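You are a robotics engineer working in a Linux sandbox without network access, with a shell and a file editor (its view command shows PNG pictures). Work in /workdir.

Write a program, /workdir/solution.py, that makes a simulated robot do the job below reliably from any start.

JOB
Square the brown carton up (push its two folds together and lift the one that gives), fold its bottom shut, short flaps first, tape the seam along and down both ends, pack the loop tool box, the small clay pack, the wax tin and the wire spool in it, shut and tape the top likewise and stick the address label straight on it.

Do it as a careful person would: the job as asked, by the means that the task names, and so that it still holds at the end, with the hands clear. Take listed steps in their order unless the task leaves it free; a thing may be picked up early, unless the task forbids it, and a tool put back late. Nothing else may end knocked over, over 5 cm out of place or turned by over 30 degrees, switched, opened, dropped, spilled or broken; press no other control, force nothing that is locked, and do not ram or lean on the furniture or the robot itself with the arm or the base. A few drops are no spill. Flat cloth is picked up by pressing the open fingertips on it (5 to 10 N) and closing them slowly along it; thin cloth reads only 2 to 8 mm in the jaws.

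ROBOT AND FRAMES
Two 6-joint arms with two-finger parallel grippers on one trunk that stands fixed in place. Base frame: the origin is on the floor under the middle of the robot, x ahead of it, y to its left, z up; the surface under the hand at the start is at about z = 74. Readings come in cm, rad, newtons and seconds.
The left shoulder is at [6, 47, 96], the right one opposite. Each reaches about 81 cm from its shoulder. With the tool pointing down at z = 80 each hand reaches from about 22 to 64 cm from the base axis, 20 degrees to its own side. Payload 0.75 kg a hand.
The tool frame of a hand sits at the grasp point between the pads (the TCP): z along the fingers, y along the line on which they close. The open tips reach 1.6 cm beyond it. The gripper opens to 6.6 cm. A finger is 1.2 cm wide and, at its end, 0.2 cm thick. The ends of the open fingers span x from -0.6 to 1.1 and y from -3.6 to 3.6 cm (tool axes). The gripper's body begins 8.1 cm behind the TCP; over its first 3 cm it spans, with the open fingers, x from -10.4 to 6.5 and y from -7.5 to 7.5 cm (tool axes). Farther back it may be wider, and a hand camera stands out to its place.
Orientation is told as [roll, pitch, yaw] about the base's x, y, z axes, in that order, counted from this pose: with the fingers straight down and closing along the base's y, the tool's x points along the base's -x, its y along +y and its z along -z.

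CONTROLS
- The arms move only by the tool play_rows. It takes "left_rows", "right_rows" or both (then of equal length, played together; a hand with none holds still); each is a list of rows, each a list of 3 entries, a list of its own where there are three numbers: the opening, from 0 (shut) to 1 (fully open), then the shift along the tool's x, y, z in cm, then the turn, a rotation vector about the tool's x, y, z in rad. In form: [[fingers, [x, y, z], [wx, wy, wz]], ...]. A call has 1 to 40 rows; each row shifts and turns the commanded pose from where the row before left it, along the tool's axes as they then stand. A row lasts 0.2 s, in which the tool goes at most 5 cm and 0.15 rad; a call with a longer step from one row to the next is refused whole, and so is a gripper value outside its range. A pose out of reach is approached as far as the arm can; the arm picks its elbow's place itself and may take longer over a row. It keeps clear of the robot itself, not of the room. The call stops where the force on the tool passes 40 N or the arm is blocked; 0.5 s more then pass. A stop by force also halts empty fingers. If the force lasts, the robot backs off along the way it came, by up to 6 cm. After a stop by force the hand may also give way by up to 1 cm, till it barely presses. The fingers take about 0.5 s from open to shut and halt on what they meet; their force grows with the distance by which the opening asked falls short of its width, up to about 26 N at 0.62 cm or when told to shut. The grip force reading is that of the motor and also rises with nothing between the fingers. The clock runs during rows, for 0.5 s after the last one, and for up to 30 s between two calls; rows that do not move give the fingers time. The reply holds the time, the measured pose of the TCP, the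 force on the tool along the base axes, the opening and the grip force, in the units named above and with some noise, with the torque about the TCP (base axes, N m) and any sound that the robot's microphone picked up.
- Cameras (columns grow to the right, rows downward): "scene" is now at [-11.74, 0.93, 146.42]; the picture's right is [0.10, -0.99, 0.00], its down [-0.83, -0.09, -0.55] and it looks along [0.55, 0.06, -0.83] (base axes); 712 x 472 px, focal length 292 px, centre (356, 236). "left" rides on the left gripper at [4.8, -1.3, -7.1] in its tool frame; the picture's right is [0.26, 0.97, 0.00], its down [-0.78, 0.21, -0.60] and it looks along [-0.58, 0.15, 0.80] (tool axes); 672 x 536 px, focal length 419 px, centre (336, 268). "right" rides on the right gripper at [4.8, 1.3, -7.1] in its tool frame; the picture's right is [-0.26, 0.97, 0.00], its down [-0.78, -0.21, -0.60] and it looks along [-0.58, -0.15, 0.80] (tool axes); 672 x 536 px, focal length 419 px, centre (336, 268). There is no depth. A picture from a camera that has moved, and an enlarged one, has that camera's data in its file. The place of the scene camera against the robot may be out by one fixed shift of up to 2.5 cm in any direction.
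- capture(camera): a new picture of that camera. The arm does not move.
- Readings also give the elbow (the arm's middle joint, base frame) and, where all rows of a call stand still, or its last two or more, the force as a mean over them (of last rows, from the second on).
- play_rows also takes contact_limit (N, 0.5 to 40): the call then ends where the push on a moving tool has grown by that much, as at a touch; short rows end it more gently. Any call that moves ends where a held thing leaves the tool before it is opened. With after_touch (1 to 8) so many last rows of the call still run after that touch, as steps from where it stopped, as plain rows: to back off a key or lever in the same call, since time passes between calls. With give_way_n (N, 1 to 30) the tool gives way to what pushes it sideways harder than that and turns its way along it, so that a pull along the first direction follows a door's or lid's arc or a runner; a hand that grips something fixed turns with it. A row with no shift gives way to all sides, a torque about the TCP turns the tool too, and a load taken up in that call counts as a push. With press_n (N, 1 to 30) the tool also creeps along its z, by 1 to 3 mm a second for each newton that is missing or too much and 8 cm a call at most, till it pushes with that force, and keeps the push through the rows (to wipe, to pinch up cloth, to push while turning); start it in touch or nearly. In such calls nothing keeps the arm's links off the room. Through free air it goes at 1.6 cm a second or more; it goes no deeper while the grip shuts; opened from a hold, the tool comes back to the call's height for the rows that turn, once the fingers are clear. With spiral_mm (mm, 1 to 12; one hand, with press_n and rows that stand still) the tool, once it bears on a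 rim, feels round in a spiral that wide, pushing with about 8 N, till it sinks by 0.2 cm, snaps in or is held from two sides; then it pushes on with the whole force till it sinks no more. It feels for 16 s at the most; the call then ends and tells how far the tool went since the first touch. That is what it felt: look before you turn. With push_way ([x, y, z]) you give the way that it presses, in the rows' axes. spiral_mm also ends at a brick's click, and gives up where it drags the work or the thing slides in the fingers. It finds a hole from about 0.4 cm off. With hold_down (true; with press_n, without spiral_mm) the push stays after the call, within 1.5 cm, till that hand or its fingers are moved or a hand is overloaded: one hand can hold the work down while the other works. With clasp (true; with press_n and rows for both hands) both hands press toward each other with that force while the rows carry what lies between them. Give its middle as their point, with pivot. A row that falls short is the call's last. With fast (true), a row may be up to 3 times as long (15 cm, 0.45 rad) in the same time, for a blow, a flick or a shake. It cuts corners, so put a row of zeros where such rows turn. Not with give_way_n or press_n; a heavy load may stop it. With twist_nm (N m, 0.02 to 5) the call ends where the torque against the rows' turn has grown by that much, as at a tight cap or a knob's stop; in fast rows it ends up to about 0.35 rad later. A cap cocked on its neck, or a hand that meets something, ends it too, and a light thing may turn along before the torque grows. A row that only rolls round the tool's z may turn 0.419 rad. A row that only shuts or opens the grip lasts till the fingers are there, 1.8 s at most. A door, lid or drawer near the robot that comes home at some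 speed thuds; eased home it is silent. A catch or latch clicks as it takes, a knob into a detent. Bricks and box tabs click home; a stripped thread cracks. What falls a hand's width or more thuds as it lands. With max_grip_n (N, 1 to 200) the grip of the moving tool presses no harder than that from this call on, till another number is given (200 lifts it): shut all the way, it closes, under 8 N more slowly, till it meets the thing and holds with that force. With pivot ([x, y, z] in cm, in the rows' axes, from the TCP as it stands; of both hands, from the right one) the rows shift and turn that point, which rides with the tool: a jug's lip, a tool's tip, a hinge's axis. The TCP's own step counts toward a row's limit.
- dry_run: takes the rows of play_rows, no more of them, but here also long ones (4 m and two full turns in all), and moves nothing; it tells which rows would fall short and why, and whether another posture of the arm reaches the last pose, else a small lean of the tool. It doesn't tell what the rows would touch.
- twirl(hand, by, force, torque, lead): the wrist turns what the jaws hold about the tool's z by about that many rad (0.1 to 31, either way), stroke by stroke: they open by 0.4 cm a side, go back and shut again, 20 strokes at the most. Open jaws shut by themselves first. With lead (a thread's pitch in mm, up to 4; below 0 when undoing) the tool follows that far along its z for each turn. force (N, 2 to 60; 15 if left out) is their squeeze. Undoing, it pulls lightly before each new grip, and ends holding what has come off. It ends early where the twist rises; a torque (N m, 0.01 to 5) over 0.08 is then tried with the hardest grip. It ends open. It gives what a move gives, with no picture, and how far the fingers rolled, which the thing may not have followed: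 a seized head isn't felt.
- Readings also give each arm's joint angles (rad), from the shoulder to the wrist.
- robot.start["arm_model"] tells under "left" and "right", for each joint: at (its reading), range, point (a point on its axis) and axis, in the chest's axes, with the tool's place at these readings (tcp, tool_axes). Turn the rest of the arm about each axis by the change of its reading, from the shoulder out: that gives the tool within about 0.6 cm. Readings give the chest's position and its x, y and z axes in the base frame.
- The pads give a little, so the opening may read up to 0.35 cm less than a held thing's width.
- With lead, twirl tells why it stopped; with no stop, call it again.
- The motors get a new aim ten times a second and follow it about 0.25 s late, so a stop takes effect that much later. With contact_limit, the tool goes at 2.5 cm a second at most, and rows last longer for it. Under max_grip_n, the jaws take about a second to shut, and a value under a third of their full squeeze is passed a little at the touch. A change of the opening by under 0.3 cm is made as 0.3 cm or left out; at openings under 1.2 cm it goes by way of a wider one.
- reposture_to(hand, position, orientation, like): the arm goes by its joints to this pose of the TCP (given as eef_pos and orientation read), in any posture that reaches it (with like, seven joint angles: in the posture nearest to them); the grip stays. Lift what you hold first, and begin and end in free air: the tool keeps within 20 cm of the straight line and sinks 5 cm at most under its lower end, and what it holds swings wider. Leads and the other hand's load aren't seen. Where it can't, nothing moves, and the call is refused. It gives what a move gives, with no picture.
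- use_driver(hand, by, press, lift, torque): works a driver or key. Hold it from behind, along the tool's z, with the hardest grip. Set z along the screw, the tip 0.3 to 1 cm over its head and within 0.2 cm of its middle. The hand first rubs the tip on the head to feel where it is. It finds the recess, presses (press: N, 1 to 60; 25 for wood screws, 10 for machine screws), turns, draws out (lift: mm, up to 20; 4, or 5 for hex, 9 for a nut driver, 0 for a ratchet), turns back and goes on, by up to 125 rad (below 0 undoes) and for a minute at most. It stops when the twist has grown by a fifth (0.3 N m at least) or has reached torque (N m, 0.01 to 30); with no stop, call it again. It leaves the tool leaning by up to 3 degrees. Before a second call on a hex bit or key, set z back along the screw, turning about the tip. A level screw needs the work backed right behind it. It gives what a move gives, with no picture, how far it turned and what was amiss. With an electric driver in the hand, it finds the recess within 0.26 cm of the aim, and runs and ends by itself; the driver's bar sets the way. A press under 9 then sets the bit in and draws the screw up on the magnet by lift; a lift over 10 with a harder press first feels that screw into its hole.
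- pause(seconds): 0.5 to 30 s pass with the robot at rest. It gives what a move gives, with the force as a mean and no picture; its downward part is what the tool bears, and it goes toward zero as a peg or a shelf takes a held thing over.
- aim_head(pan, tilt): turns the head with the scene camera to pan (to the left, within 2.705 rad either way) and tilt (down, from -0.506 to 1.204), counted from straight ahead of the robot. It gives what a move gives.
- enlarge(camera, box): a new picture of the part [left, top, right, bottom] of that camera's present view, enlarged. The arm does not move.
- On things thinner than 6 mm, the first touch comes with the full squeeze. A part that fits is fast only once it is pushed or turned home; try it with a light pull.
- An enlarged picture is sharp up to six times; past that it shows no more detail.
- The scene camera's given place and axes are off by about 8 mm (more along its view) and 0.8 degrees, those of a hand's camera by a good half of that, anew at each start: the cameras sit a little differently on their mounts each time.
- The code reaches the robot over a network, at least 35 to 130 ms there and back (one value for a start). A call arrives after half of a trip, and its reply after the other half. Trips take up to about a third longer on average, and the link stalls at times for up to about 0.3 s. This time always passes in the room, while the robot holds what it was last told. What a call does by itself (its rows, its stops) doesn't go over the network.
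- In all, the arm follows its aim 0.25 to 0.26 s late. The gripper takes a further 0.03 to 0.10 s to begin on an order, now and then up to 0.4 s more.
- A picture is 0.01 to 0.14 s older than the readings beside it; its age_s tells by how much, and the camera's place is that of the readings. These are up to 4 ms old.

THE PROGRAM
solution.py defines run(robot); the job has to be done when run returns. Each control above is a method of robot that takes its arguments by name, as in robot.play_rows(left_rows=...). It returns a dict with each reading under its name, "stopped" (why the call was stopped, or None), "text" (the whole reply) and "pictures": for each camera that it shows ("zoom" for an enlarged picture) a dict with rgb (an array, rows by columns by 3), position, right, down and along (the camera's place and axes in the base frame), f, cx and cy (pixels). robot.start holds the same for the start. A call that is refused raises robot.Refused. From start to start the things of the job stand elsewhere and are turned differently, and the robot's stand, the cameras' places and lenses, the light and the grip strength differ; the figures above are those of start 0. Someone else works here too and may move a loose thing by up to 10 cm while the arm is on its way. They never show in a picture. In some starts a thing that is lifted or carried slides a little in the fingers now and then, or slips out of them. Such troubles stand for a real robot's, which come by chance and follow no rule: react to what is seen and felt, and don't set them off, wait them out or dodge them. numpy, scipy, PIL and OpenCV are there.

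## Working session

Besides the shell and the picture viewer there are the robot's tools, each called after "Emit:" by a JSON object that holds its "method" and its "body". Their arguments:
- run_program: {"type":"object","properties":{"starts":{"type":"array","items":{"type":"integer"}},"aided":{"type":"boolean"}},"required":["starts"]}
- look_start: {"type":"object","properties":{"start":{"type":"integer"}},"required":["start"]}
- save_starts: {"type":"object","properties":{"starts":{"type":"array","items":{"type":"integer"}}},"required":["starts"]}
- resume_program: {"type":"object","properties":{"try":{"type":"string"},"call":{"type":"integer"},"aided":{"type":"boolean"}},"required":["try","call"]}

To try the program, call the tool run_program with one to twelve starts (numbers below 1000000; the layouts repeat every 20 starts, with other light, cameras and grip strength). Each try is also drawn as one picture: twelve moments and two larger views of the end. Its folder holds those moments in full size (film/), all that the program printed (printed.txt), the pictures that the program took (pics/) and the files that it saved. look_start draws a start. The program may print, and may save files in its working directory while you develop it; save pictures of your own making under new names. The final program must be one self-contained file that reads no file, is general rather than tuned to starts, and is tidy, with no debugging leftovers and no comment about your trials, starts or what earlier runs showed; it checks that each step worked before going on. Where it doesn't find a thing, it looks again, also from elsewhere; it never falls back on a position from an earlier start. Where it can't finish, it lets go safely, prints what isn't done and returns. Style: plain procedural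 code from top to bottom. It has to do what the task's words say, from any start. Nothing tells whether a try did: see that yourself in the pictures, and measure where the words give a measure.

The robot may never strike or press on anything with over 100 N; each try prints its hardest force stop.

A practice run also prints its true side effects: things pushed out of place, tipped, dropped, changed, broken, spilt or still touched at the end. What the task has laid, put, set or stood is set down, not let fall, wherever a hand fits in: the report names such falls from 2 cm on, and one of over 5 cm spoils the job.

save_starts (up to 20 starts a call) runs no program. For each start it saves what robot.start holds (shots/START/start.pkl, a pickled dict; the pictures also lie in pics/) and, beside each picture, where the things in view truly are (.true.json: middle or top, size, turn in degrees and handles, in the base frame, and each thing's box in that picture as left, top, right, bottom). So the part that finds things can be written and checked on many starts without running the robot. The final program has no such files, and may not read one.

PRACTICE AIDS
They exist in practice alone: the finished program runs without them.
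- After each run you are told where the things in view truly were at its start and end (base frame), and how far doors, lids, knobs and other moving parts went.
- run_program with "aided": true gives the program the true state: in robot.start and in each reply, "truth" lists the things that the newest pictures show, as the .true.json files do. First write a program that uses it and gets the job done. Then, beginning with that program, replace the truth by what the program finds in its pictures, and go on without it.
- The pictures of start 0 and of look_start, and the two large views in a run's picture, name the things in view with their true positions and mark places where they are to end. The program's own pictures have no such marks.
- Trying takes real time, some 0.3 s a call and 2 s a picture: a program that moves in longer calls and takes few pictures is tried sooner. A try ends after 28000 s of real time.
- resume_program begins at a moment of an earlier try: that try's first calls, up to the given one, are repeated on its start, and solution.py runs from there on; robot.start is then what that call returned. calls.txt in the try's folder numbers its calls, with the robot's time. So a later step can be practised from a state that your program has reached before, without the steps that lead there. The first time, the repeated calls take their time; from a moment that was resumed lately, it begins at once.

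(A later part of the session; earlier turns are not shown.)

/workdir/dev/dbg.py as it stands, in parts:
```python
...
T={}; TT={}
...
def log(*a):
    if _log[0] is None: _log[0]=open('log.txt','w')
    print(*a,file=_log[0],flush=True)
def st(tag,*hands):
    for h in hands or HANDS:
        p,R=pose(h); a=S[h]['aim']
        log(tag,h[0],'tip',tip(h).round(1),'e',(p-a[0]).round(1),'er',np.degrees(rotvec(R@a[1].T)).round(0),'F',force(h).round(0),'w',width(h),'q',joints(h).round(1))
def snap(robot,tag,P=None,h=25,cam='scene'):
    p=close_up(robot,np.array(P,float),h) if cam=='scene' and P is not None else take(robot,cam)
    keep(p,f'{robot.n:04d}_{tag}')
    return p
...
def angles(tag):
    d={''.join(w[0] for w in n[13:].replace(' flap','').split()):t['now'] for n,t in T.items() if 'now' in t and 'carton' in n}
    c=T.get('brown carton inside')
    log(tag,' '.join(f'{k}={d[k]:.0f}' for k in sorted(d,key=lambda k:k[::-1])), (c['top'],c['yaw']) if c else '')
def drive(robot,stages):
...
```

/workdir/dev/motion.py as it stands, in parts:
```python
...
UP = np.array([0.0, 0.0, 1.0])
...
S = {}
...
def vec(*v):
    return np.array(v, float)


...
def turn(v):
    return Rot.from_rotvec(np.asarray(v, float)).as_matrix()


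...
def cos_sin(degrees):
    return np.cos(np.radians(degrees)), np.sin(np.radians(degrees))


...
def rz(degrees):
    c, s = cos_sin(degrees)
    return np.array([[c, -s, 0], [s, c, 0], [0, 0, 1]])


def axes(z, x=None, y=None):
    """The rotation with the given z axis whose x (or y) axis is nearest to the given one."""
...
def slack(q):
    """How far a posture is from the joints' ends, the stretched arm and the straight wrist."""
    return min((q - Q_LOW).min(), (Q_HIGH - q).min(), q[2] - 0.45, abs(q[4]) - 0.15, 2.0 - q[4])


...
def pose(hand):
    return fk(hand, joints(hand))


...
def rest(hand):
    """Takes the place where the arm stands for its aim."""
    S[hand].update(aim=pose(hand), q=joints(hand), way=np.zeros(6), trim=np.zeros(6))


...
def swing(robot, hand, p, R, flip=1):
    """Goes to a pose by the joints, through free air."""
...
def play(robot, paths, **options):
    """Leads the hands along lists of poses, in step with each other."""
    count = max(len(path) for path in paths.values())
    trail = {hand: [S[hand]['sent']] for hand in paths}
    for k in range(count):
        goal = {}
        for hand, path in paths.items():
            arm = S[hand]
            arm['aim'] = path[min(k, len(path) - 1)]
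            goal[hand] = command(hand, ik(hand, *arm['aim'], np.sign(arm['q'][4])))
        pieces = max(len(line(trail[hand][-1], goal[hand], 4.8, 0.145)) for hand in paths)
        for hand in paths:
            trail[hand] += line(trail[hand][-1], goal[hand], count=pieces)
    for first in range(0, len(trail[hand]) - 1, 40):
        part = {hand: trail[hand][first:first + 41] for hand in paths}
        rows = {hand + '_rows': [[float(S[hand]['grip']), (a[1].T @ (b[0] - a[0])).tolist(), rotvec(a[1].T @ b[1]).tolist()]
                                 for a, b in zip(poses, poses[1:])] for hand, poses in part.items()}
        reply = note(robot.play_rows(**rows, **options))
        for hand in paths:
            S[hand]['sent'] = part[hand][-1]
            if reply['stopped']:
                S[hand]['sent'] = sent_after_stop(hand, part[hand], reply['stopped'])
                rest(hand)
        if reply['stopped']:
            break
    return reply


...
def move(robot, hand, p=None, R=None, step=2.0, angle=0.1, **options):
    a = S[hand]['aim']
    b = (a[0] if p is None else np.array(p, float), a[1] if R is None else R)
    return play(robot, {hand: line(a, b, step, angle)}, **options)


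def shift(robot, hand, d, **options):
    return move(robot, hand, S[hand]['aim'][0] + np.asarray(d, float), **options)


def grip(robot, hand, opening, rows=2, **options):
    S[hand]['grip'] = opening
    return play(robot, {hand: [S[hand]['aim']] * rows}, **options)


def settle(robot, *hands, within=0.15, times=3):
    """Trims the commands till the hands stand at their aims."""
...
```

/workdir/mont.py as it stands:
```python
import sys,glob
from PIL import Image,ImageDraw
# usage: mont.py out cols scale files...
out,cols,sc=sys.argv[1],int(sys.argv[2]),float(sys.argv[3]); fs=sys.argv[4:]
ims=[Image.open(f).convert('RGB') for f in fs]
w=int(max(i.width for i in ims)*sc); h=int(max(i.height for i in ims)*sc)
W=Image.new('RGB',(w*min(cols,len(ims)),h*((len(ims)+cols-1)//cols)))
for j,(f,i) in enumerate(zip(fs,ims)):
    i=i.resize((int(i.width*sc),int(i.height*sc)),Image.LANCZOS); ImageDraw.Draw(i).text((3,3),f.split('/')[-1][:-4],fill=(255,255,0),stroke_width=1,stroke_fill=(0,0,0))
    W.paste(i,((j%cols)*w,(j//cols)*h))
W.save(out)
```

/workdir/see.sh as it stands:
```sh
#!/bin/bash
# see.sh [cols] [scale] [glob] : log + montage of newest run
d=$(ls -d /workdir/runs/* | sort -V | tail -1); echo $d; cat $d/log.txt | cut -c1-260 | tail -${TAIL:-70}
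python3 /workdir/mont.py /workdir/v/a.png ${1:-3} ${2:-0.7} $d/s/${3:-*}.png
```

```bash
cd /workdir && ls v | head -50; for r in runs/0{04,05,06,07,08,09,10,11,12}_start0; do echo $r $(ls $r/s/*.png 2>/dev/null | xargs -n1 basename 2>/dev/null | tr '\n' ' '); done; cat runs/022_start6/solution.py
```

```text
a.png
b.png
m0.png
m1.png
sets.pkl
runs/004_start0
runs/005_start0
runs/006_start0
runs/007_start0
runs/008_start0 0007_pre.png 0009_down.png 0011_shut.png 0013_shut.png 0015_lift.png 0016_lift.png 0018_lift.png 0019_lift.png
runs/009_start0 0009_shut.png 0012_hang.png 0014_hang.png 0020_pre.png 0023_touch.png 0025_pull.png 0027_pull.png 0029_pull.png 0031_lift.png 0033_lift.png 0035_lift.png
runs/010_start0 0009_shut.png 0012_half.png 0014_up.png 0016_hang.png 0017_hang.png 0023_pre.png 0026_touch.png 0028_pull.png 0030_pull.png 0032_pull.png 0034_lift.png 0036_lift.png 0038_lift.png
runs/011_start0 0025_touch.png 0027_pull.png 0029_lift.png 0033_touch.png 0035_pull.png 0037_lift.png 0041_touch.png 0043_pull.png 0045_lift.png
runs/012_start0 0010_down.png 0013_push.png 0015_a10.png 0017_a20.png 0019_a35.png 0021_a50.png 0023_a70.png 0025_a90.png 0027_a105.png 0029_back.png 0031_back.png
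import sys; sys.path.insert(0,'/workdir/dev')
from dbg import *
def at(t,R): return np.asarray(t,float)-R@TIP
def flat_place(robot,guess):
    shot=close_up(robot,vec(guess[0],guess[1],75),23); keep(shot,f'{robot.n:04d}_flat'); x=spot_flat(shot,guess,40,40)
    for reach in (12,6,3):
        uv,nn,f=find_edges(shot,redness(shot),*flat_model(x),reach)
        x=least_squares(lambda x:((project(shot,flat_model(x)[0])-uv)*nn).sum(1)[f],x,loss='cauchy',f_scale=1).x
    return x
def calib(robot):
    S['flat']=calibrate(robot); log(S['flat'],S['fit'])
def drag(robot):
    f=S['flat']; R=axes([0,.2,-1],x=[-1,0,0]); P=vec(f[0],f[1]-2,75.2)
    swing(robot,'right',at(P+[0,0,12],R),R); move(robot,'right',at(P+[0,0,2],R)); st('pre','right'); settle(robot,'right'); st('pre','right')
    for z in (1,.5,0,-.5,-1):
        move(robot,'right',at(P+[0,0,z],R)); st(f'z{z}','right')
    shift(robot,'right',[-8,5,0],step=1); st('dragged','right')
    shift(robot,'right',[0,0,12]); swing(robot,'right',PARK['right'],DOWN)
    S['flat']=flat_place(robot,f); log(S['flat']); angles('')
def lean(d,a,x): return axes(np.sin(np.radians(a))*np.asarray(d)-np.cos(np.radians(a))*UP,x=x)
def sq1(robot):
    f=S['flat']; Q=rz(f[2]); e=Q[:,0]; n=Q[:,1]; C=vec(f[0],f[1],TABLE); L=C-18.5*e; H=C+3.5*e
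    RL=lean(e,20,e); RR=lean(-e,4,e)
    for h,P,R in (('left',L-1.3*e+.2*UP,RL),('right',C+20*e,RR)):
        S[h]['grip']=.75
        swing(robot,h,at(P+5*UP,R),R); move(robot,h,at(P+1.2*UP,R)); settle(robot,h); move(robot,h,at(P-.25*UP,R),step=.5)
    shift(robot,'left',1.2*e,step=.5)
    def arc(a): 
        d=np.interp(a,[2,10,30,60],[2.6,2.9,1.2,.5]); c,s=cos_sin(a); return at(H+(15*c+.6-d)*e+(15*s-np.interp(a,[2,30,60],[.6,.6,1.5]))*UP,RR),RR
    def stop(a):
        R=lean(e,np.interp(a,[25,50],[20,38]),e); return at(L-np.interp(a,[25,50],[.1,.5])*e+np.interp(a,[25,50],[0,.2])*UP,R),R
    move(robot,'right',*arc(2),step=.7)
    for a0,a1 in ((2,10),(10,25),(25,50),(50,70),(70,80),(80,90),(90,100)):
        A=np.linspace(a0,a1,7)[1:]
        play(robot,{'right':[arc(a) for a in A],**({'left':[stop(a) for a in A]} if a0==25 else {})})
        st(a1); snap(robot,f'a{a1}',C+5*UP,22); angles(a1)
    S.update(C=C,e=e,n=n,L=L,H=H)
def sq2(robot):
    C,e=S['C'],S['e']
    for k in range(3):
        shift(robot,'right',3*e-1*UP); note(robot.pause(seconds=1)); snap(robot,f'rel',C+5*UP,22); angles('rel')
def run(robot): drive(robot,[calib,drag,sq1,sq2])
```

```bash
cd /workdir && python3 mont.py v/a.png 3 0.75 runs/010_start0/s/0014_up.png runs/010_start0/s/0016_hang.png runs/010_start0/s/0017_hang.png runs/011_start0/s/0025_touch.png runs/011_start0/s/0033_touch.png runs/011_start0/s/0041_touch.png
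```

```text
(no output)
```

View /workdir/v/a.png

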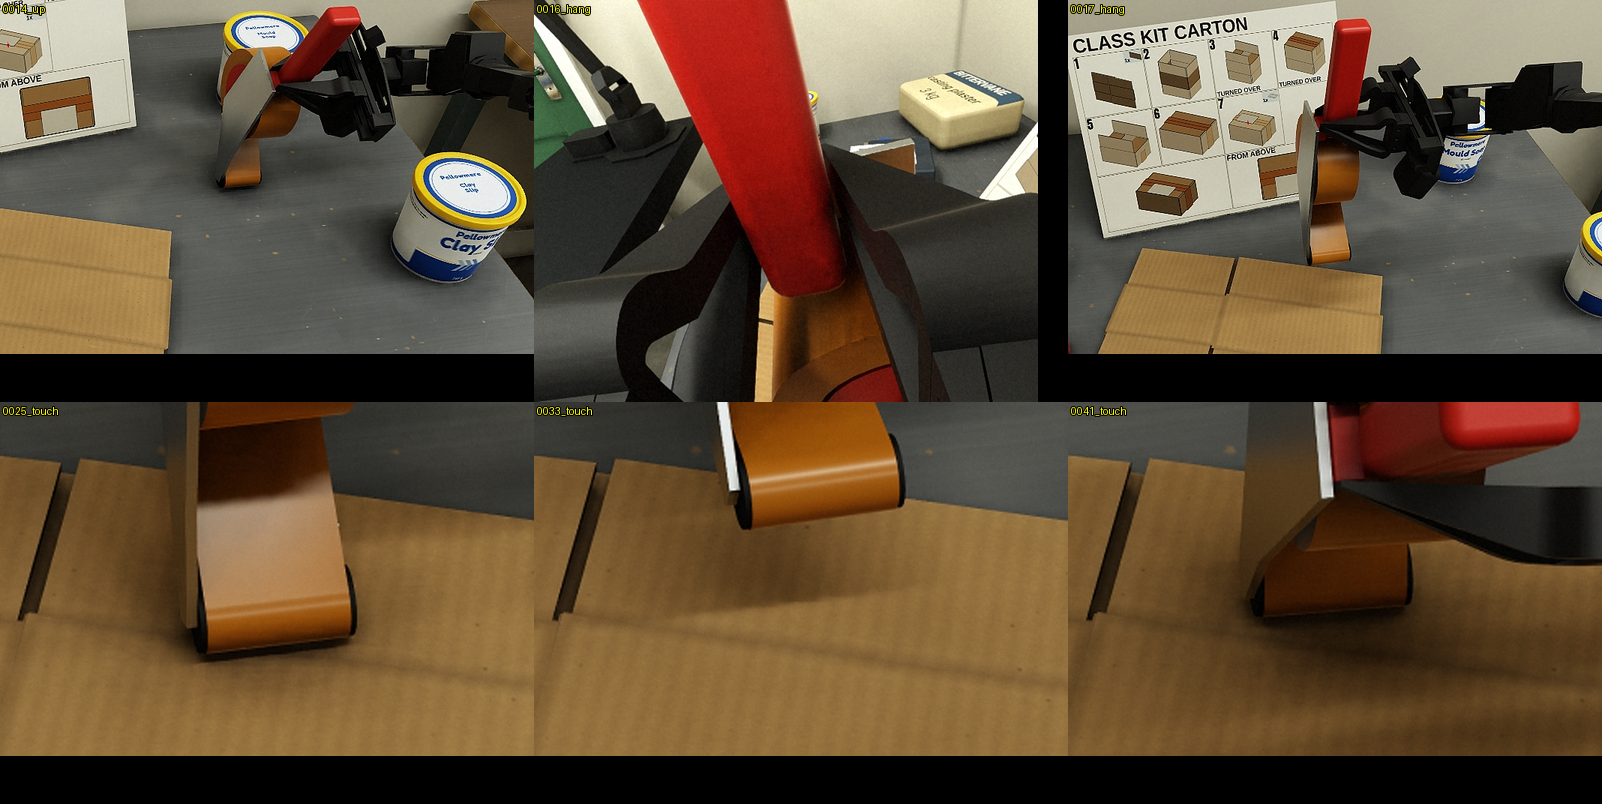

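```bash
cd /workdir && cat > solution.py <<'EOF'
import sys; sys.path.insert(0,'/workdir/dev')
from dbg import *
def at(t,R): return np.asarray(t,float)-R@TIP
def lean(d,a,x): return axes(np.sin(np.radians(a))*np.asarray(d)-np.cos(np.radians(a))*UP,x=x)
G=vec(1.0,.3,0)
def calib(robot): pass
def drag(robot): pass
def sq1(robot): pass
def sq2(robot): pass
def stand(robot):
    t=T['brown carton back bottom flap']; e=S['e']; n=S['n']
    P=np.array(t['centre'])+G-1.2*n
    R=axes(rz(-35)@n,y=UP)
    grip(robot,'left',.7)
    swing(robot,'left',P-7*R[:,2]+8*UP,R); move(robot,'left',P-7*R[:,2]); settle(robot,'left'); st('pre','left')
    move(robot,'left',P,step=1); settle(robot,'left'); st('in','left'); snap(robot,'in',P,22)
    grip(robot,'left',0,4); st('shut','left')
    yaw=0-np.degrees(np.arctan2(e[1],e[0]))
    def path(s):
        Q=rz(yaw*s)@turn(-e*np.pi/2*s); return P+(vec(37,2.5,98.5)-P)*s+7*np.sin(np.pi*s)*UP,Q@R
    for a,b in ((0,.25),(.25,.5),(.5,.75),(.75,1)):
        play(robot,{'left':[path(s) for s in np.linspace(a,b,7)[1:]]}); st(b,'left'); snap(robot,f's{b}',vec(36,-4,88),24); angles(b)
    shift(robot,'left',-2.3*UP,step=.5); st('down','left'); snap(robot,'down',vec(36,-4,88),24); angles('down')
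    for n in T:
        if 'carton' in n: log(n,{k:v for k,v in T[n].items() if k in('centre','pivot','yaw','tilt')})
def run(robot): drive(robot,[calib,drag,sq1,sq2,stand])
EOF
echo "025_start6 sq2" > resume.txt
```

```text
(no output)
```

Emit:
{"method": "resume_program", "body": {"try": "025_start6", "call": 112, "aided": true}}

```text
start 6: the program ran to its end; ended at 172 s after 22 calls; force stops 0; side effects: none; picture: runs/026_start6/film.png
truly, at the start (base frame, cm): brown carton middle [43.0, -10.7, 74.2], turned -80.0 degrees; loop tool box middle [42.2, 18.3, 75.2], turned 100.0 degrees; brown carton inside top [38.9, -11.4, 81.8], turned -80.0 degrees; small clay pack middle [31.9, 14.1, 75.6], turned -54.0 degrees; wax tin middle [39.5, 36.2, 75.3], turned -137.0 degrees; wire spool middle [30.4, 30.6, 75.7], turned 36.0 degrees; address label middle [55.0, 20.1, 81.5], turned -83.0 degrees; brown carton left bottom flap middle [34.3, -8.7, 74.8], turned to 0.0 degrees (shut 90.0, open 0.0); lid middle [41.0, 47.5, 84.6], turned -90.0 degrees; brown carton front bottom flap middle [34.5, -12.2, 74.2], turned to 0.0 degrees (shut 90.0, open 0.0); brown carton left wall middle [42.4, -7.2, 74.8], turned to 2.0 degrees (shut 90.0, open 0.0); brown carton left top flap middle [50.5, -5.8, 74.8], turned to 0.0 degrees (shut 90.0, open 0.0); brown carton front top flap middle [51.5, -9.2, 74.2], turned to 0.0 degrees (shut 90.0, open 0.0); shellac tub middle [41.0, 47.5, 79.4], turned -90.0 degrees; brown carton back bottom flap middle [37.1, -27.0, 75.1], turned to 0.0 degrees (shut 90.0, open 0.0); brown carton back wall middle [45.6, -25.5, 75.1], turned to 178.0 degrees (shut 90.0, open 0.0)
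truly, at the end (base frame, cm): brown carton middle [35.8, -3.4, 74.2], turned -81.0 degrees; loop tool box middle [42.2, 18.3, 75.2], turned 100.0 degrees; small clay pack middle [31.9, 14.3, 75.6], turned -54.0 degrees; wax tin middle [39.5, 36.2, 75.3], turned -137.0 degrees; wire spool middle [30.4, 30.6, 75.7], turned 36.0 degrees; address label middle [55.0, 20.1, 81.5], turned -83.0 degrees; brown carton left wall middle [34.4, 5.7, 81.7], turned to 74.9 degrees (shut 90.0, open 0.0); brown carton left top flap middle [42.6, 7.0, 81.7], turned to 0.0 degrees (shut 90.0, open 0.0); brown carton back wall middle [36.4, -7.3, 89.0], turned to 105.1 degrees (shut 90.0, open 0.0); brown carton back top flap middle [45.0, -5.9, 89.0], turned to 0.0 degrees (shut 90.0, open 0.0); brown carton left bottom flap middle [26.3, 4.4, 81.7], turned to 0.0 degrees (shut 90.0, open 0.0); brown carton back bottom flap middle [27.9, -8.6, 89.0], turned to 0.0 degrees (shut 90.0, open 0.0); lid middle [41.0, -67.0, 84.6], turned -90.0 degrees; brown carton front top flap middle [44.4, -2.1, 74.2], turned to 0.6 degrees (shut 90.0, open 0.0); label feeder middle [57.6, 20.4, 77.7], turned -83.0 degrees; brown carton front bottom flap middle [27.3, -4.8, 74.2], turned to 1.1 degrees (shut 90.0, open 0.0)
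truly, parts that move: brown carton left bottom flap turns from 90 (shut) to 0 (open) degrees: 0 at the start, 0 to 0 on the way, 0 at the end; brown carton front bottom flap turns from 90 (shut) to 0 (open) degrees: 0 at the start, 0 to 1.1 on the way, 1.1 at the end; brown carton left wall turns from 90 (shut) to 0 (open) degrees: 2 at the start, 2 to 134.5 on the way, 74.9 at the end; brown carton left top flap turns from 90 (shut) to 0 (open) degrees: 0 at the start, 0 to 0 on the way, 0 at the end; brown carton front top flap turns from 90 (shut) to 0 (open) degrees: 0 at the start, 0 to 0.6 on the way, 0.6 at the end; brown carton back bottom flap turns from 90 (shut) to 0 (open) degrees: 0 at the start, 0 to 0 on the way, 0 at the end; brown carton back wall turns from 90 (shut) to 0 (open) degrees: 178 at the start, 45.5 to 178 on the way, 105.1 at the end; brown carton right wall turns from 90 (shut) to 0 (open) degrees: 101.8 at the start, 74.9 to 134.5 on the way, 74.9 at the end
```

```bash
cd /workdir && ./see.sh 3 0.7
```

```text
/workdir/runs/026_start6
  [115] TEXT ["left hand out of reach, approached as far as the arm can: row 4 (row 4: the arm would meet the robot's body; short by 1.8 cm and 0.0 rad)"]
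  [116] TEXT ["left hand out of reach, approached as far as the arm can: row 1 (row 1: the arm would meet the robot's body; short by 1.9 cm and 0.0 rad)"]
  [117] TEXT ["left hand out of reach, approached as far as the arm can: row 1 (row 1: the arm would meet the robot's body; short by 1.8 cm and 0.0 rad)"]
  [118] TEXT ["left hand out of reach, approached as far as the arm can: row 1 (row 1: the arm would meet the robot's body; short by 2.0 cm and 0.0 rad)"]
pre l tip [22.8 -6.  90.9] e [-0.1 -0.1  1.9] er [-0. -0. -0.] F [1. 4. 3.] w 4.61 q [ 1.6  0.7  1.7 -1.9  1.3  0.9]
  [119] TEXT ["left hand out of reach, approached as far as the arm can: row 1 (row 1: the arm would meet the robot's body; short by 0.6 cm and 0.0 rad)"]
  [120] TEXT ["left hand out of reach, approached as far as the arm can: row 1 (row 1: the arm would meet the robot's body; short by 3.8 cm and 0.017 rad)"]
  [121] TEXT ["left hand out of reach, approached as far as the arm can: row 1 (row 1: the arm would meet the robot's body; short by 3.9 cm and 0.017 rad)"]
  [122] TEXT ["left hand out of reach, approached as far as the arm can: row 1 (row 1: the arm would meet the robot's body; short by 3.7 cm and 0.017 rad)"]
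in l tip [22.8 -6.1 90.9] e [-6.4  2.8  1.9] er [-0. -0. -0.] F [0. 4. 2.] w 4.61 q [ 1.6  0.8  1.7 -1.9  1.3  0.9]
shut l tip [22.9 -6.3 90.9] e [-6.4  2.7  1.9] er [-1. -0. -0.] F [-1. -1.  2.] w 0.0 q [ 1.6  0.8  1.7 -1.9  1.3  0.9]
0.25 l tip [ 27.9  -2.8 103.9] e [-3.7  2.9  7.8] er [ -8. -12.   0.] F [ 0.  0. -3.] w 0.0 q [ 1.6  0.5  1.5 -1.6  1.4  0.8]
0.25 bb=0 fb=1 lb=0 rb=0 bt=0 lt=0 rt=0 bw=105 lw=75 rw=75 
0.5 l tip [ 32.5   4.4 110.5] e [-1.3  7.  10.4] er [-10. -20.   7.] F [ 0. -2. -3.] w 0.0 q [ 1.4  0.3  1.4 -1.3  1.5  0.9]
0.5 bb=0 lb=0 rb=0 bt=0 lt=0 bw=105 lw=75 rw=75 
0.75 l tip [ 36.    9.8 110.4] e [ 0.   9.7 10.3] er [-11. -24.  12.] F [ 2. -8.  1.] w 0.0 q [ 1.3  0.2  1.5 -1.1  1.4  1.3]
0.75 bb=0 lb=0 bt=0 ft=1 lt=0 bw=105 lw=75 rw=75 
1 l tip [ 38.5  12.3 107.9] e [ 0.3  9.9 10.5] er [-10. -23.  11.] F [ 1. -6.  2.] w 0.0 q [ 1.2  0.1  1.7 -1.   1.2  1.8]
1 bb=0 lb=0 bt=0 ft=1 lt=0 bw=105 lw=75 
down l tip [ 38.3  12.  104.5] e [0.1 9.5 9.3] er [-11. -21.  10.] F [ 1. -1.  2.] w 0.0 q [ 1.2  0.1  1.8 -1.1  1.1  1.9]
down bb=0 fb=1 lb=0 bt=0 ft=1 lt=0 bw=105 lw=75 
brown carton {'centre': [35.8, -3.4, 74.2], 'yaw': -81.0, 'tilt': 0}
brown carton left wall {'centre': [34.4, 5.7, 81.7], 'pivot': [34.7, 3.6, 88.9]}
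brown carton left top flap {'centre': [42.6, 7.0, 81.7], 'pivot': [38.8, 6.4, 81.7]}
brown carton back wall {'centre': [36.4, -7.3, 89.0], 'pivot': [38.1, -18.1, 88.8]}
brown carton back top flap {'centre': [45.0, -5.9, 89.0], 'pivot': [41.2, -6.5, 89.0]}
brown carton left bottom flap {'centre': [26.3, 4.4, 81.7], 'pivot': [30.0, 5.0, 81.7]}
brown carton back bottom flap {'centre': [27.9, -8.6, 89.0], 'pivot': [31.7, -8.0, 89.0]}
brown carton front top flap {'centre': [44.4, -2.1, 74.2], 'pivot': [40.6, -2.7, 74.2]}
brown carton front bottom flap {'centre': [27.3, -4.8, 74.2], 'pivot': [31.1, -4.2, 74.2]}
== done stand call 134 t 171.4
```

View /workdir/v/a.png

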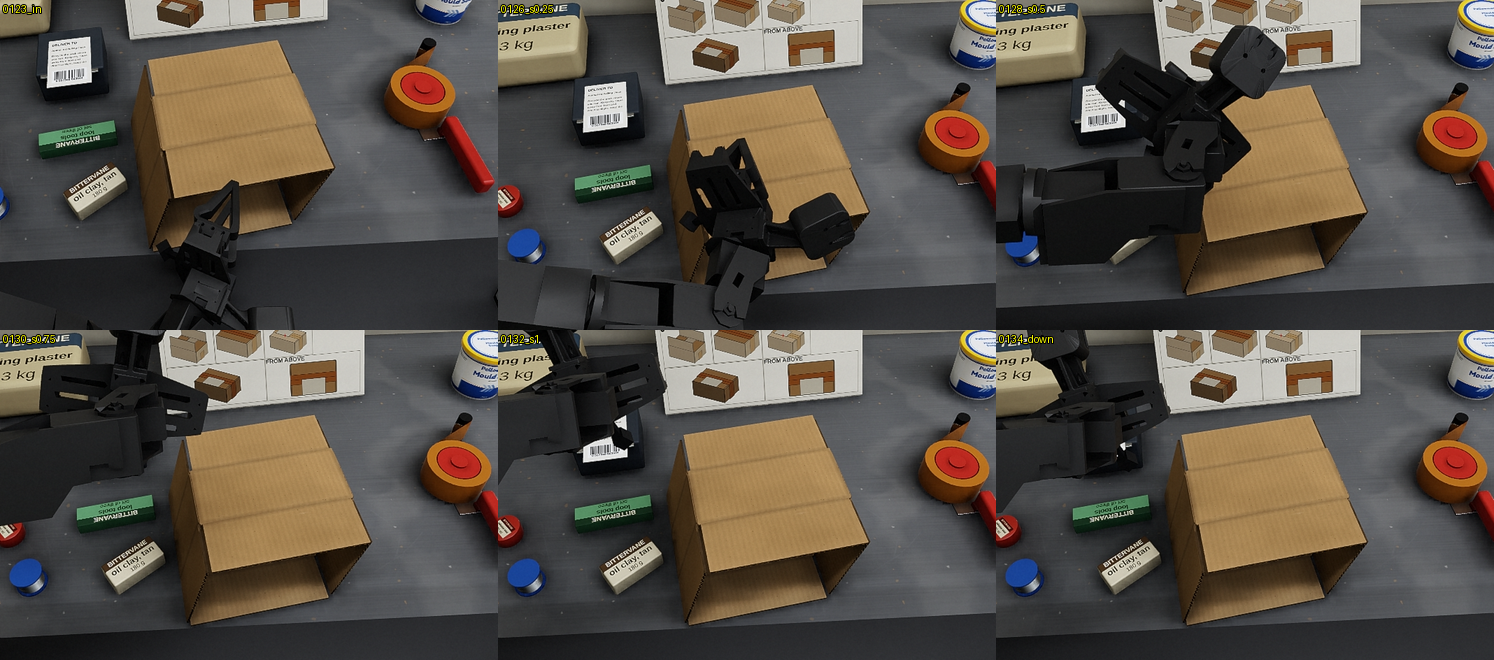

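```bash
cd /workdir && python3 - <<'EOF'
s=open('dev/motion.py').read()
s=s.replace("""        for hand in paths:
            S[hand]['sent'] = part[hand][-1]
            if reply['stopped']:
""","""        if 'out of reach' in reply['text']:
            reply['stopped'] = reply['stopped'] or 'out of reach'
        for hand in paths:
            S[hand]['sent'] = part[hand][-1]
            if reply['stopped']:
""")
open('dev/motion.py','w').write(s)
s=open('solution.py').read()
s=s.replace("""    P=np.array(t['centre'])+G-1.2*n
    R=axes(rz(-35)@n,y=UP)
    grip(robot,'left',.7)
""","""    B=turn(-e*np.radians(18))
    P=np.array(t['pivot'])+G-B@n*5.6
    R=B@axes(rz(-35)@n,y=UP)
    grip(robot,'left',.9)
""").replace("Q=rz(yaw*s)@turn(-e*np.pi/2*s)","Q=rz(yaw*s)@turn(-e*np.radians(72)*s)").replace("vec(37,2.5,98.5)","vec(37,2.5,99)")
open('solution.py','w').write(s)
EOF
```

```text
(no output)
```

Emit:
{"method": "resume_program", "body": {"try": "025_start6", "call": 112, "aided": true}}

```text
start 6: the program ran to its end; ended at 168 s after 16 calls; force stops 0; side effects: kit carton back bottom is still touched; picture: runs/027_start6/film.png
truly, at the start (base frame, cm): brown carton middle [43.0, -10.7, 74.2], turned -80.0 degrees; loop tool box middle [42.2, 18.3, 75.2], turned 100.0 degrees; brown carton inside top [38.9, -11.4, 81.8], turned -80.0 degrees; small clay pack middle [31.9, 14.1, 75.6], turned -54.0 degrees; wax tin middle [39.5, 36.2, 75.3], turned -137.0 degrees; wire spool middle [30.4, 30.6, 75.7], turned 36.0 degrees; address label middle [55.0, 20.1, 81.5], turned -83.0 degrees; brown carton left bottom flap middle [34.3, -8.7, 74.8], turned to 0.0 degrees (shut 90.0, open 0.0); lid middle [41.0, 47.5, 84.6], turned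 -90.0 degrees; brown carton front bottom flap middle [34.5, -12.2, 74.2], turned to 0.0 degrees (shut 90.0, open 0.0); brown carton left wall middle [42.4, -7.2, 74.8], turned to 2.0 degrees (shut 90.0, open 0.0); brown carton left top flap middle [50.5, -5.8, 74.8], turned to 0.0 degrees (shut 90.0, open 0.0); brown carton front top flap middle [51.5, -9.2, 74.2], turned to 0.0 degrees (shut 90.0, open 0.0); shellac tub middle [41.0, 47.5, 79.4], turned -90.0 degrees; brown carton back bottom flap middle [37.1, -27.0, 75.1], turned to 0.0 degrees (shut 90.0, open 0.0); brown carton back wall middle [45.6, -25.5, 75.1], turned to 178.0 degrees (shut 90.0, open 0.0)
truly, at the end (base frame, cm): brown carton middle [34.2, -12.7, 86.6], turned 0.0 degrees; loop tool box middle [42.0, 18.7, 75.2], turned 98.0 degrees; brown carton inside top [34.2, -4.9, 90.8], turned 0.0 degrees; small clay pack middle [31.9, 14.3, 75.6], turned -54.0 degrees; wax tin middle [39.5, 36.2, 75.3], turned -137.0 degrees; wire spool middle [30.4, 30.6, 75.7], turned 36.0 degrees; address label middle [55.0, 20.1, 81.5], turned -83.0 degrees; brown carton back bottom flap middle [37.3, 2.4, 95.2], turned to 0.4 degrees (shut 90.0, open 0.0); brown carton back wall middle [37.4, 2.4, 86.5], turned to 101.9 degrees (shut 90.0, open 0.0); brown carton right bottom flap middle [46.9, -5.2, 95.0], turned to 0.0 degrees (shut 90.0, open 0.0); brown carton left bottom flap middle [24.5, -5.0, 94.7], turned to 0.0 degrees (shut 90.0, open 0.0); brown carton front bottom flap middle [34.1, -12.5, 95.3], turned to 0.9 degrees (shut 90.0, open 0.0); brown carton right wall middle [47.0, -5.2, 86.7], turned to 78.1 degrees (shut 90.0, open 0.0); brown carton left wall middle [24.6, -5.0, 86.4], turned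 to 78.1 degrees (shut 90.0, open 0.0); brown carton back top flap middle [37.5, 2.3, 77.9], turned to 0.0 degrees (shut 90.0, open 0.0); brown carton right top flap middle [47.0, -5.3, 78.5], turned to 0.3 degrees (shut 90.0, open 0.0)
truly, parts that move: brown carton left bottom flap turns from 90 (shut) to 0 (open) degrees: 0 at the start, 0 to 0 on the way, 0 at the end; brown carton front bottom flap turns from 90 (shut) to 0 (open) degrees: 0 at the start, 0 to 1.1 on the way, 0.9 at the end; brown carton left wall turns from 90 (shut) to 0 (open) degrees: 2 at the start, 2 to 89.7 on the way, 78.1 at the end; brown carton left top flap turns from 90 (shut) to 0 (open) degrees: 0 at the start, 0 to 0 on the way, 0 at the end; brown carton front top flap turns from 90 (shut) to 0 (open) degrees: 0 at the start, 0 to 0 on the way, 0 at the end; brown carton back bottom flap turns from 90 (shut) to 0 (open) degrees: 0 at the start, -12.3 to 0.4 on the way, 0.4 at the end; brown carton back wall turns from 90 (shut) to 0 (open) degrees: 178 at the start, 90.3 to 178 on the way, 101.9 at the end; brown carton back top flap turns from 90 (shut) to 0 (open) degrees: 0 at the start, 0 to 0 on the way, 0 at the end
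```

```bash
cd /workdir && ./see.sh 3 0.7
```

```text
/workdir/runs/027_start6
pre l tip [22.9 -6.  92.1] e [ 0.  -0.1 -0. ] er [-0. -0. -0.] F [ 0. -1.  2.] w 5.9 q [ 1.6  0.6  1.7 -1.7  1.1  0.9]
in l tip [28.9 -9.  90.4] e [ 0.  -0.   0.1] er [-0. -0. -0.] F [-1.  4.  2.] w 5.9 q [ 1.5  0.7  1.6 -1.8  1.   0.9]
shut l tip [29.  -9.1 90.4] e [ 0.1 -0.1  0.1] er [ 1. -1. -1.] F [0. 4. 4.] w 0.27 q [ 1.5  0.7  1.6 -1.8  1.   0.9]
0.25 l tip [31.3 -5.6 96.4] e [ 0.2  0.2 -0.5] er [ 1. -0. -0.] F [ 1.  0. -4.] w 0.27 q [ 1.4  0.6  1.3 -1.2  1.1  0.6]
0.25 bb=-12 fb=1 lb=0 rb=0 bt=0 rt=0 bw=92 lw=88 rw=88 ([31.5, -4.1, 86.7], -62.0)
0.5 l tip [ 33.2  -2.8 100.8] e [-0.1  0.1  0.1] er [ 0.  0. -0.] F [-1.  2. -4.] w 0.26 q [ 1.4  0.6  1.1 -0.8  1.3  0.6]
0.5 bb=-3 fb=1 lb=0 rb=0 bt=0 rt=0 bw=92 lw=88 rw=88 ([29.9, -4.7, 92.0], -44.0)
0.75 l tip [ 35.3  -0.1 100.2] e [-0.1  0.  -0.4] er [ 1.  0. -0.] F [  3. -10.   1.] w 0.24 q [ 1.2  0.6  1.1 -0.7  1.4  0.9]
0.75 bb=-2 fb=1 lb=0 rb=0 bt=0 rt=0 bw=98 lw=82 rw=82 ([30.3, -4.4, 92.7], -22.0)
1 l tip [37.7  2.3 97.2] e [ 0.  -0.2 -0.3] er [ 1.  1. -0.] F [ 4. -8. -0.] w 0.24 q [ 1.2  0.5  1.2 -0.6  1.2  1.3]
1 bb=-2 fb=1 lb=0 rb=0 bt=0 rt=0 bw=101 lw=79 rw=79 ([33.6, -5.2, 91.6], -1.0)
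down l tip [38.5  2.8 95.7] e [0.8 0.3 0.4] er [-0. -1.  0.] F [ 6. -6. 10.] w 0.24 q [ 1.1  0.5  1.3 -0.6  1.1  1.4]
down bb=0 fb=1 lb=0 rb=0 bt=0 rt=0 bw=102 lw=78 rw=78 ([34.2, -4.9, 90.8], 0.0)
brown carton {'centre': [34.2, -12.7, 86.6], 'yaw': 0.0, 'tilt': 91}
brown carton inside {'yaw': 0.0}
brown carton back bottom flap {'centre': [37.3, 2.4, 95.2], 'pivot': [37.3, 2.4, 91.3]}
brown carton back wall {'centre': [37.4, 2.4, 86.5], 'pivot': [48.4, 2.1, 86.7]}
brown carton right bottom flap {'centre': [46.9, -5.2, 95.0], 'pivot': [46.9, -5.2, 91.1]}
brown carton left bottom flap {'centre': [24.5, -5.0, 94.7], 'pivot': [24.6, -5.0, 90.9]}
brown carton front bottom flap {'centre': [34.1, -12.5, 95.3], 'pivot': [34.2, -12.6, 91.5]}
brown carton right wall {'centre': [47.0, -5.2, 86.7], 'pivot': [45.2, -12.5, 86.8]}
brown carton left wall {'centre': [24.6, -5.0, 86.4], 'pivot': [26.4, 2.3, 86.4]}
brown carton back top flap {'centre': [37.5, 2.3, 77.9], 'pivot': [37.4, 2.3, 81.7]}
brown carton right top flap {'centre': [47.0, -5.3, 78.5], 'pivot': [47.0, -5.3, 82.3]}
== done stand call 128 t 167.8
```

View /workdir/v/a.png

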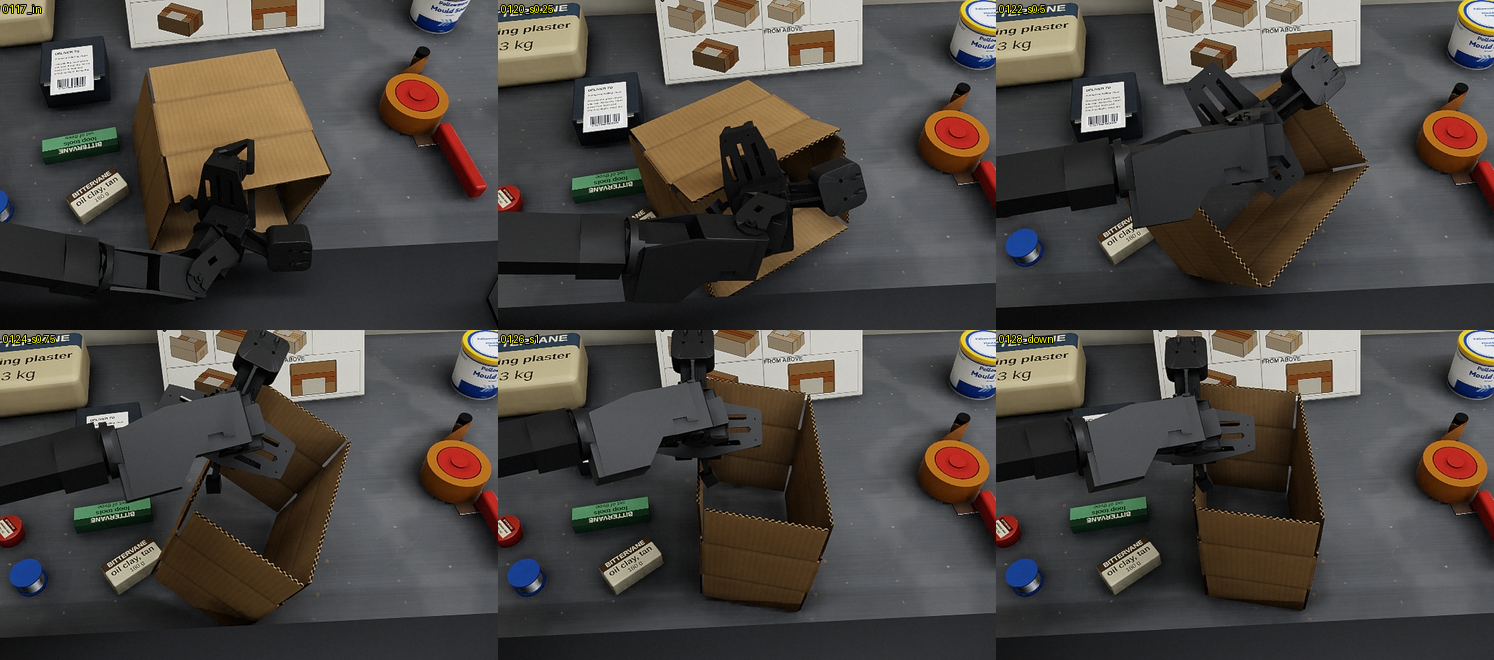

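```bash
cd /workdir
python3 - <<'EOF'
s=open('/workdir/solution.py').read()
s=s[:s.index('def stand')]+'''def stand(robot): pass
def hinge(name): t=TT['brown carton '+name]; return np.array(t['pivot'])+G
def about(P,a,pose):
    Q=turn(a); return P+Q@(pose[0]-P),Q@pose[1]
V=vec(36,-4,90)
def splay(robot):
    Hh=hinge('back bottom flap'); a0=pose('left'); rest('left')
    for lo,hi in ((0,30),(30,60)):
        play(robot,{'left':[about(Hh,vec(-np.radians(a),0,0),a0) for a in np.linspace(lo,hi,7)[1:]]}); st(hi,'left'); snap(robot,f'sp{hi}',V,24); angles(hi)
def far(robot):
    grip(robot,'right',0)
    Hh=hinge('right bottom flap')-vec(0,1,0); d=vec(-1,0,0)
    def arc(a):
        r=np.interp(a,[0,90,135],[5.5,5,3.8]); c,s=cos_sin(a)
        R=lean(vec(0,1,0),np.interp(a,[0,90],[25,12]),vec(0,-1,0))
        return at(Hh+(r*s-.7*c)*d+(r*c+.6*s)*UP,R),R
    log([slack(ik('right',*arc(a))).round(2) for a in range(-15,136,15)])
    p,R=arc(-15); swing(robot,'right',p+8*UP+vec(0,-4,0),R); move(robot,'right',p,R); settle(robot,'right'); st('pre','right')
    for lo,hi in ((-15,45),(45,90),(90,120),(120,135)):
        play(robot,{'right':[arc(a) for a in np.linspace(lo,hi,7)[1:]]}); st(hi,'right'); snap(robot,f'f{hi}',V,24); angles(hi)
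    shift(robot,'right',vec(0,-2,14)); swing(robot,'right',PARK['right'],DOWN); snap(robot,'rest',V,24); angles('rest')
def run(robot): drive(robot,[calib,drag,sq1,sq2,stand,splay,far])
'''
open('/workdir/solution.py','w').write(s)
EOF
echo "027_start6 stand" > resume.txt
```

```text
(no output)
```

Emit:
{"method": "resume_program", "body": {"try": "027_start6", "call": 128, "aided": true}}

```text
start 6: the program ran to its end; ended at 194 s after 21 calls; force stops 0; side effects: kit carton back bottom is still touched; picture: runs/028_start6/film.png
truly, at the start (base frame, cm): brown carton middle [43.0, -10.7, 74.2], turned -80.0 degrees; loop tool box middle [42.2, 18.3, 75.2], turned 100.0 degrees; brown carton inside top [38.9, -11.4, 81.8], turned -80.0 degrees; small clay pack middle [31.9, 14.1, 75.6], turned -54.0 degrees; wax tin middle [39.5, 36.2, 75.3], turned -137.0 degrees; wire spool middle [30.4, 30.6, 75.7], turned 36.0 degrees; address label middle [55.0, 20.1, 81.5], turned -83.0 degrees; brown carton left bottom flap middle [34.3, -8.7, 74.8], turned to 0.0 degrees (shut 90.0, open 0.0); lid middle [41.0, 47.5, 84.6], turned -90.0 degrees; brown carton front bottom flap middle [34.5, -12.2, 74.2], turned to 0.0 degrees (shut 90.0, open 0.0); brown carton left wall middle [42.4, -7.2, 74.8], turned to 2.0 degrees (shut 90.0, open 0.0); brown carton left top flap middle [50.5, -5.8, 74.8], turned to 0.0 degrees (shut 90.0, open 0.0); brown carton front top flap middle [51.5, -9.2, 74.2], turned to 0.0 degrees (shut 90.0, open 0.0); shellac tub middle [41.0, 47.5, 79.4], turned -90.0 degrees; brown carton back bottom flap middle [37.1, -27.0, 75.1], turned to 0.0 degrees (shut 90.0, open 0.0); brown carton back wall middle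 [45.6, -25.5, 75.1], turned to 178.0 degrees (shut 90.0, open 0.0)
truly, at the end (base frame, cm): brown carton middle [28.4, -9.8, 95.8], turned -1.0 degrees; loop tool box middle [42.0, 18.7, 75.2], turned 98.0 degrees; small clay pack middle [31.9, 14.3, 75.6], turned -54.0 degrees; wax tin middle [39.5, 36.2, 75.3], turned -137.0 degrees; wire spool middle [30.4, 30.6, 75.7], turned 36.0 degrees; address label middle [55.0, 20.1, 81.5], turned -83.0 degrees; brown carton back bottom flap middle [37.3, 5.4, 93.6], turned to -2.9 degrees (shut 90.0, open 0.0); brown carton right bottom flap middle [44.0, 0.2, 97.7], turned to 1.1 degrees (shut 90.0, open 0.0); brown carton back wall middle [37.2, -0.5, 87.4], turned to 125.5 degrees (shut 90.0, open 0.0); brown carton right wall middle [44.0, -5.4, 91.6], turned to 54.5 degrees (shut 90.0, open 0.0); brown carton front bottom flap middle [28.5, -3.9, 102.2], turned to 0.9 degrees (shut 90.0, open 0.0); brown carton left bottom flap middle [21.8, 0.6, 97.7], turned to 0.0 degrees (shut 90.0, open 0.0); brown carton back top flap middle [37.1, -6.3, 80.9], turned to -1.3 degrees (shut 90.0, open 0.0); brown carton left wall middle [21.7, -4.9, 91.6], turned to 54.5 degrees (shut 90.0, open 0.0); brown carton right top flap middle [43.9, -10.9, 85.5], turned to 0.3 degrees (shut 90.0, open 0.0); brown carton front top flap middle [28.4, -15.5, 89.4], turned to 1.4 degrees (shut 90.0, open 0.0)
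truly, parts that move: brown carton left bottom flap turns from 90 (shut) to 0 (open) degrees: 0 at the start, 0 to 0 on the way, 0 at the end; brown carton front bottom flap turns from 90 (shut) to 0 (open) degrees: 0 at the start, 0 to 1.1 on the way, 0.9 at the end; brown carton left wall turns from 90 (shut) to 0 (open) degrees: 2 at the start, 2 to 89.7 on the way, 54.5 at the end; brown carton left top flap turns from 90 (shut) to 0 (open) degrees: 0 at the start, 0 to 1.3 on the way, 1.3 at the end; brown carton front top flap turns from 90 (shut) to 0 (open) degrees: 0 at the start, 0 to 1.4 on the way, 1.4 at the end; brown carton back bottom flap turns from 90 (shut) to 0 (open) degrees: 0 at the start, -12.3 to 0.4 on the way, -2.9 at the end; brown carton back wall turns from 90 (shut) to 0 (open) degrees: 178 at the start, 90.3 to 178 on the way, 125.5 at the end; brown carton back top flap turns from 90 (shut) to 0 (open) degrees: 0 at the start, -1.3 to 0 on the way, -1.3 at the end
```

```bash
cd /workdir && ./see.sh 4 0.6
```

```text
/workdir/runs/028_start6
30 l tip [38.5  5.  94.5] e [ 0.  -0.  -0.5] er [ 1. -0. -0.] F [ 2. -6. -2.] w 0.26 q [ 1.   0.2  1.8 -0.8  0.5  1.8]
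30 bb=-2 fb=1 lb=0 rb=0 bt=-1 rt=0 bw=102 lw=78 rw=78 ([34.2, -4.2, 93.4], -1.0)
  [131] TEXT ['left hand out of reach, approached as far as the arm can: row 4 (row 4: joint 6 at its end (1 is at the shoulder); short by 0.6 cm and 0.052 rad)']
60 l tip [38.5  5.9 93.8] e [0. 0. 0.] er [0. 0. 0.] F [ 3. -6. -3.] w 0.24 q [ 1.   0.2  2.1 -1.9  0.2  3. ]
60 bb=-2 fb=1 lb=0 rb=0 bt=-1 lt=1 bw=102 lw=78 rw=78 ([34.2, -3.2, 95.2], 0.0)
== done splay call 132 t 171.7
[np.float64(-0.25), np.float64(0.07), np.float64(0.16), np.float64(0.24), np.float64(0.3), np.float64(0.35), np.float64(0.38), np.float64(0.39), np.float64(0.41), np.float64(0.4), np.float64(0.37)]
pre r tip [48.8 -5.5 98.6] e [-1.2 -1.4 -2.1] er [-2.  1.  1.] F [6. 5. 1.] w 0.0 q [ 0.7  0.8  0.7  0.3  1.5 -0.9]
45 r tip [ 45.9  -2.6 101.8] e [1.2 1.5 2.1] er [ 1. -0. -2.] F [6. 5. 1.] w 0.0 q [ 0.8  0.8  0.4  0.2  1.7 -0.7]
45 bb=-3 fb=1 lb=0 rb=0 bt=-1 ft=1 bw=112 lw=68 rw=68 ([31.7, -2.6, 94.8], -1.0)
90 r tip [44.5 -2.  98.3] e [1.6 2.1 2.2] er [ 2. -0. -3.] F [-4. -5. -1.] w 0.0 q [ 0.8  0.9  0.4  0.1  1.7 -0.7]
90 bb=-3 fb=1 lb=0 rb=1 bt=-1 rt=0 bw=123 lw=57 rw=57 ([29.0, -1.5, 93.9], -1.0)
120 r tip [45.8 -1.7 96.4] e [1.8 2.4 2.5] er [ 2. -0. -3.] F [-5. -5. -1.] w 0.0 q [ 0.8  0.9  0.4  0.2  1.7 -0.7]
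120 bb=-3 fb=1 lb=0 rb=1 bt=-1 rt=0 bw=126 lw=54 rw=54 ([28.6, -1.3, 93.7], -1.0)
135 r tip [46.4 -1.9 95.9] e [1.6 2.2 2.7] er [ 2. -1. -3.] F [-2. -2.  0.] w 0.0 q [ 0.8  0.9  0.4  0.2  1.6 -0.7]
135 bb=-3 fb=1 lb=0 rb=1 bt=-1 rt=0 bw=126 lw=54 rw=54 ([28.5, -1.3, 93.7], -1.0)
rest bb=-3 fb=1 lb=0 rb=1 bt=-1 rt=0 bw=126 lw=54 rw=54 ([28.5, -1.3, 93.8], -1.0)
== done far call 149 t 193.4
```

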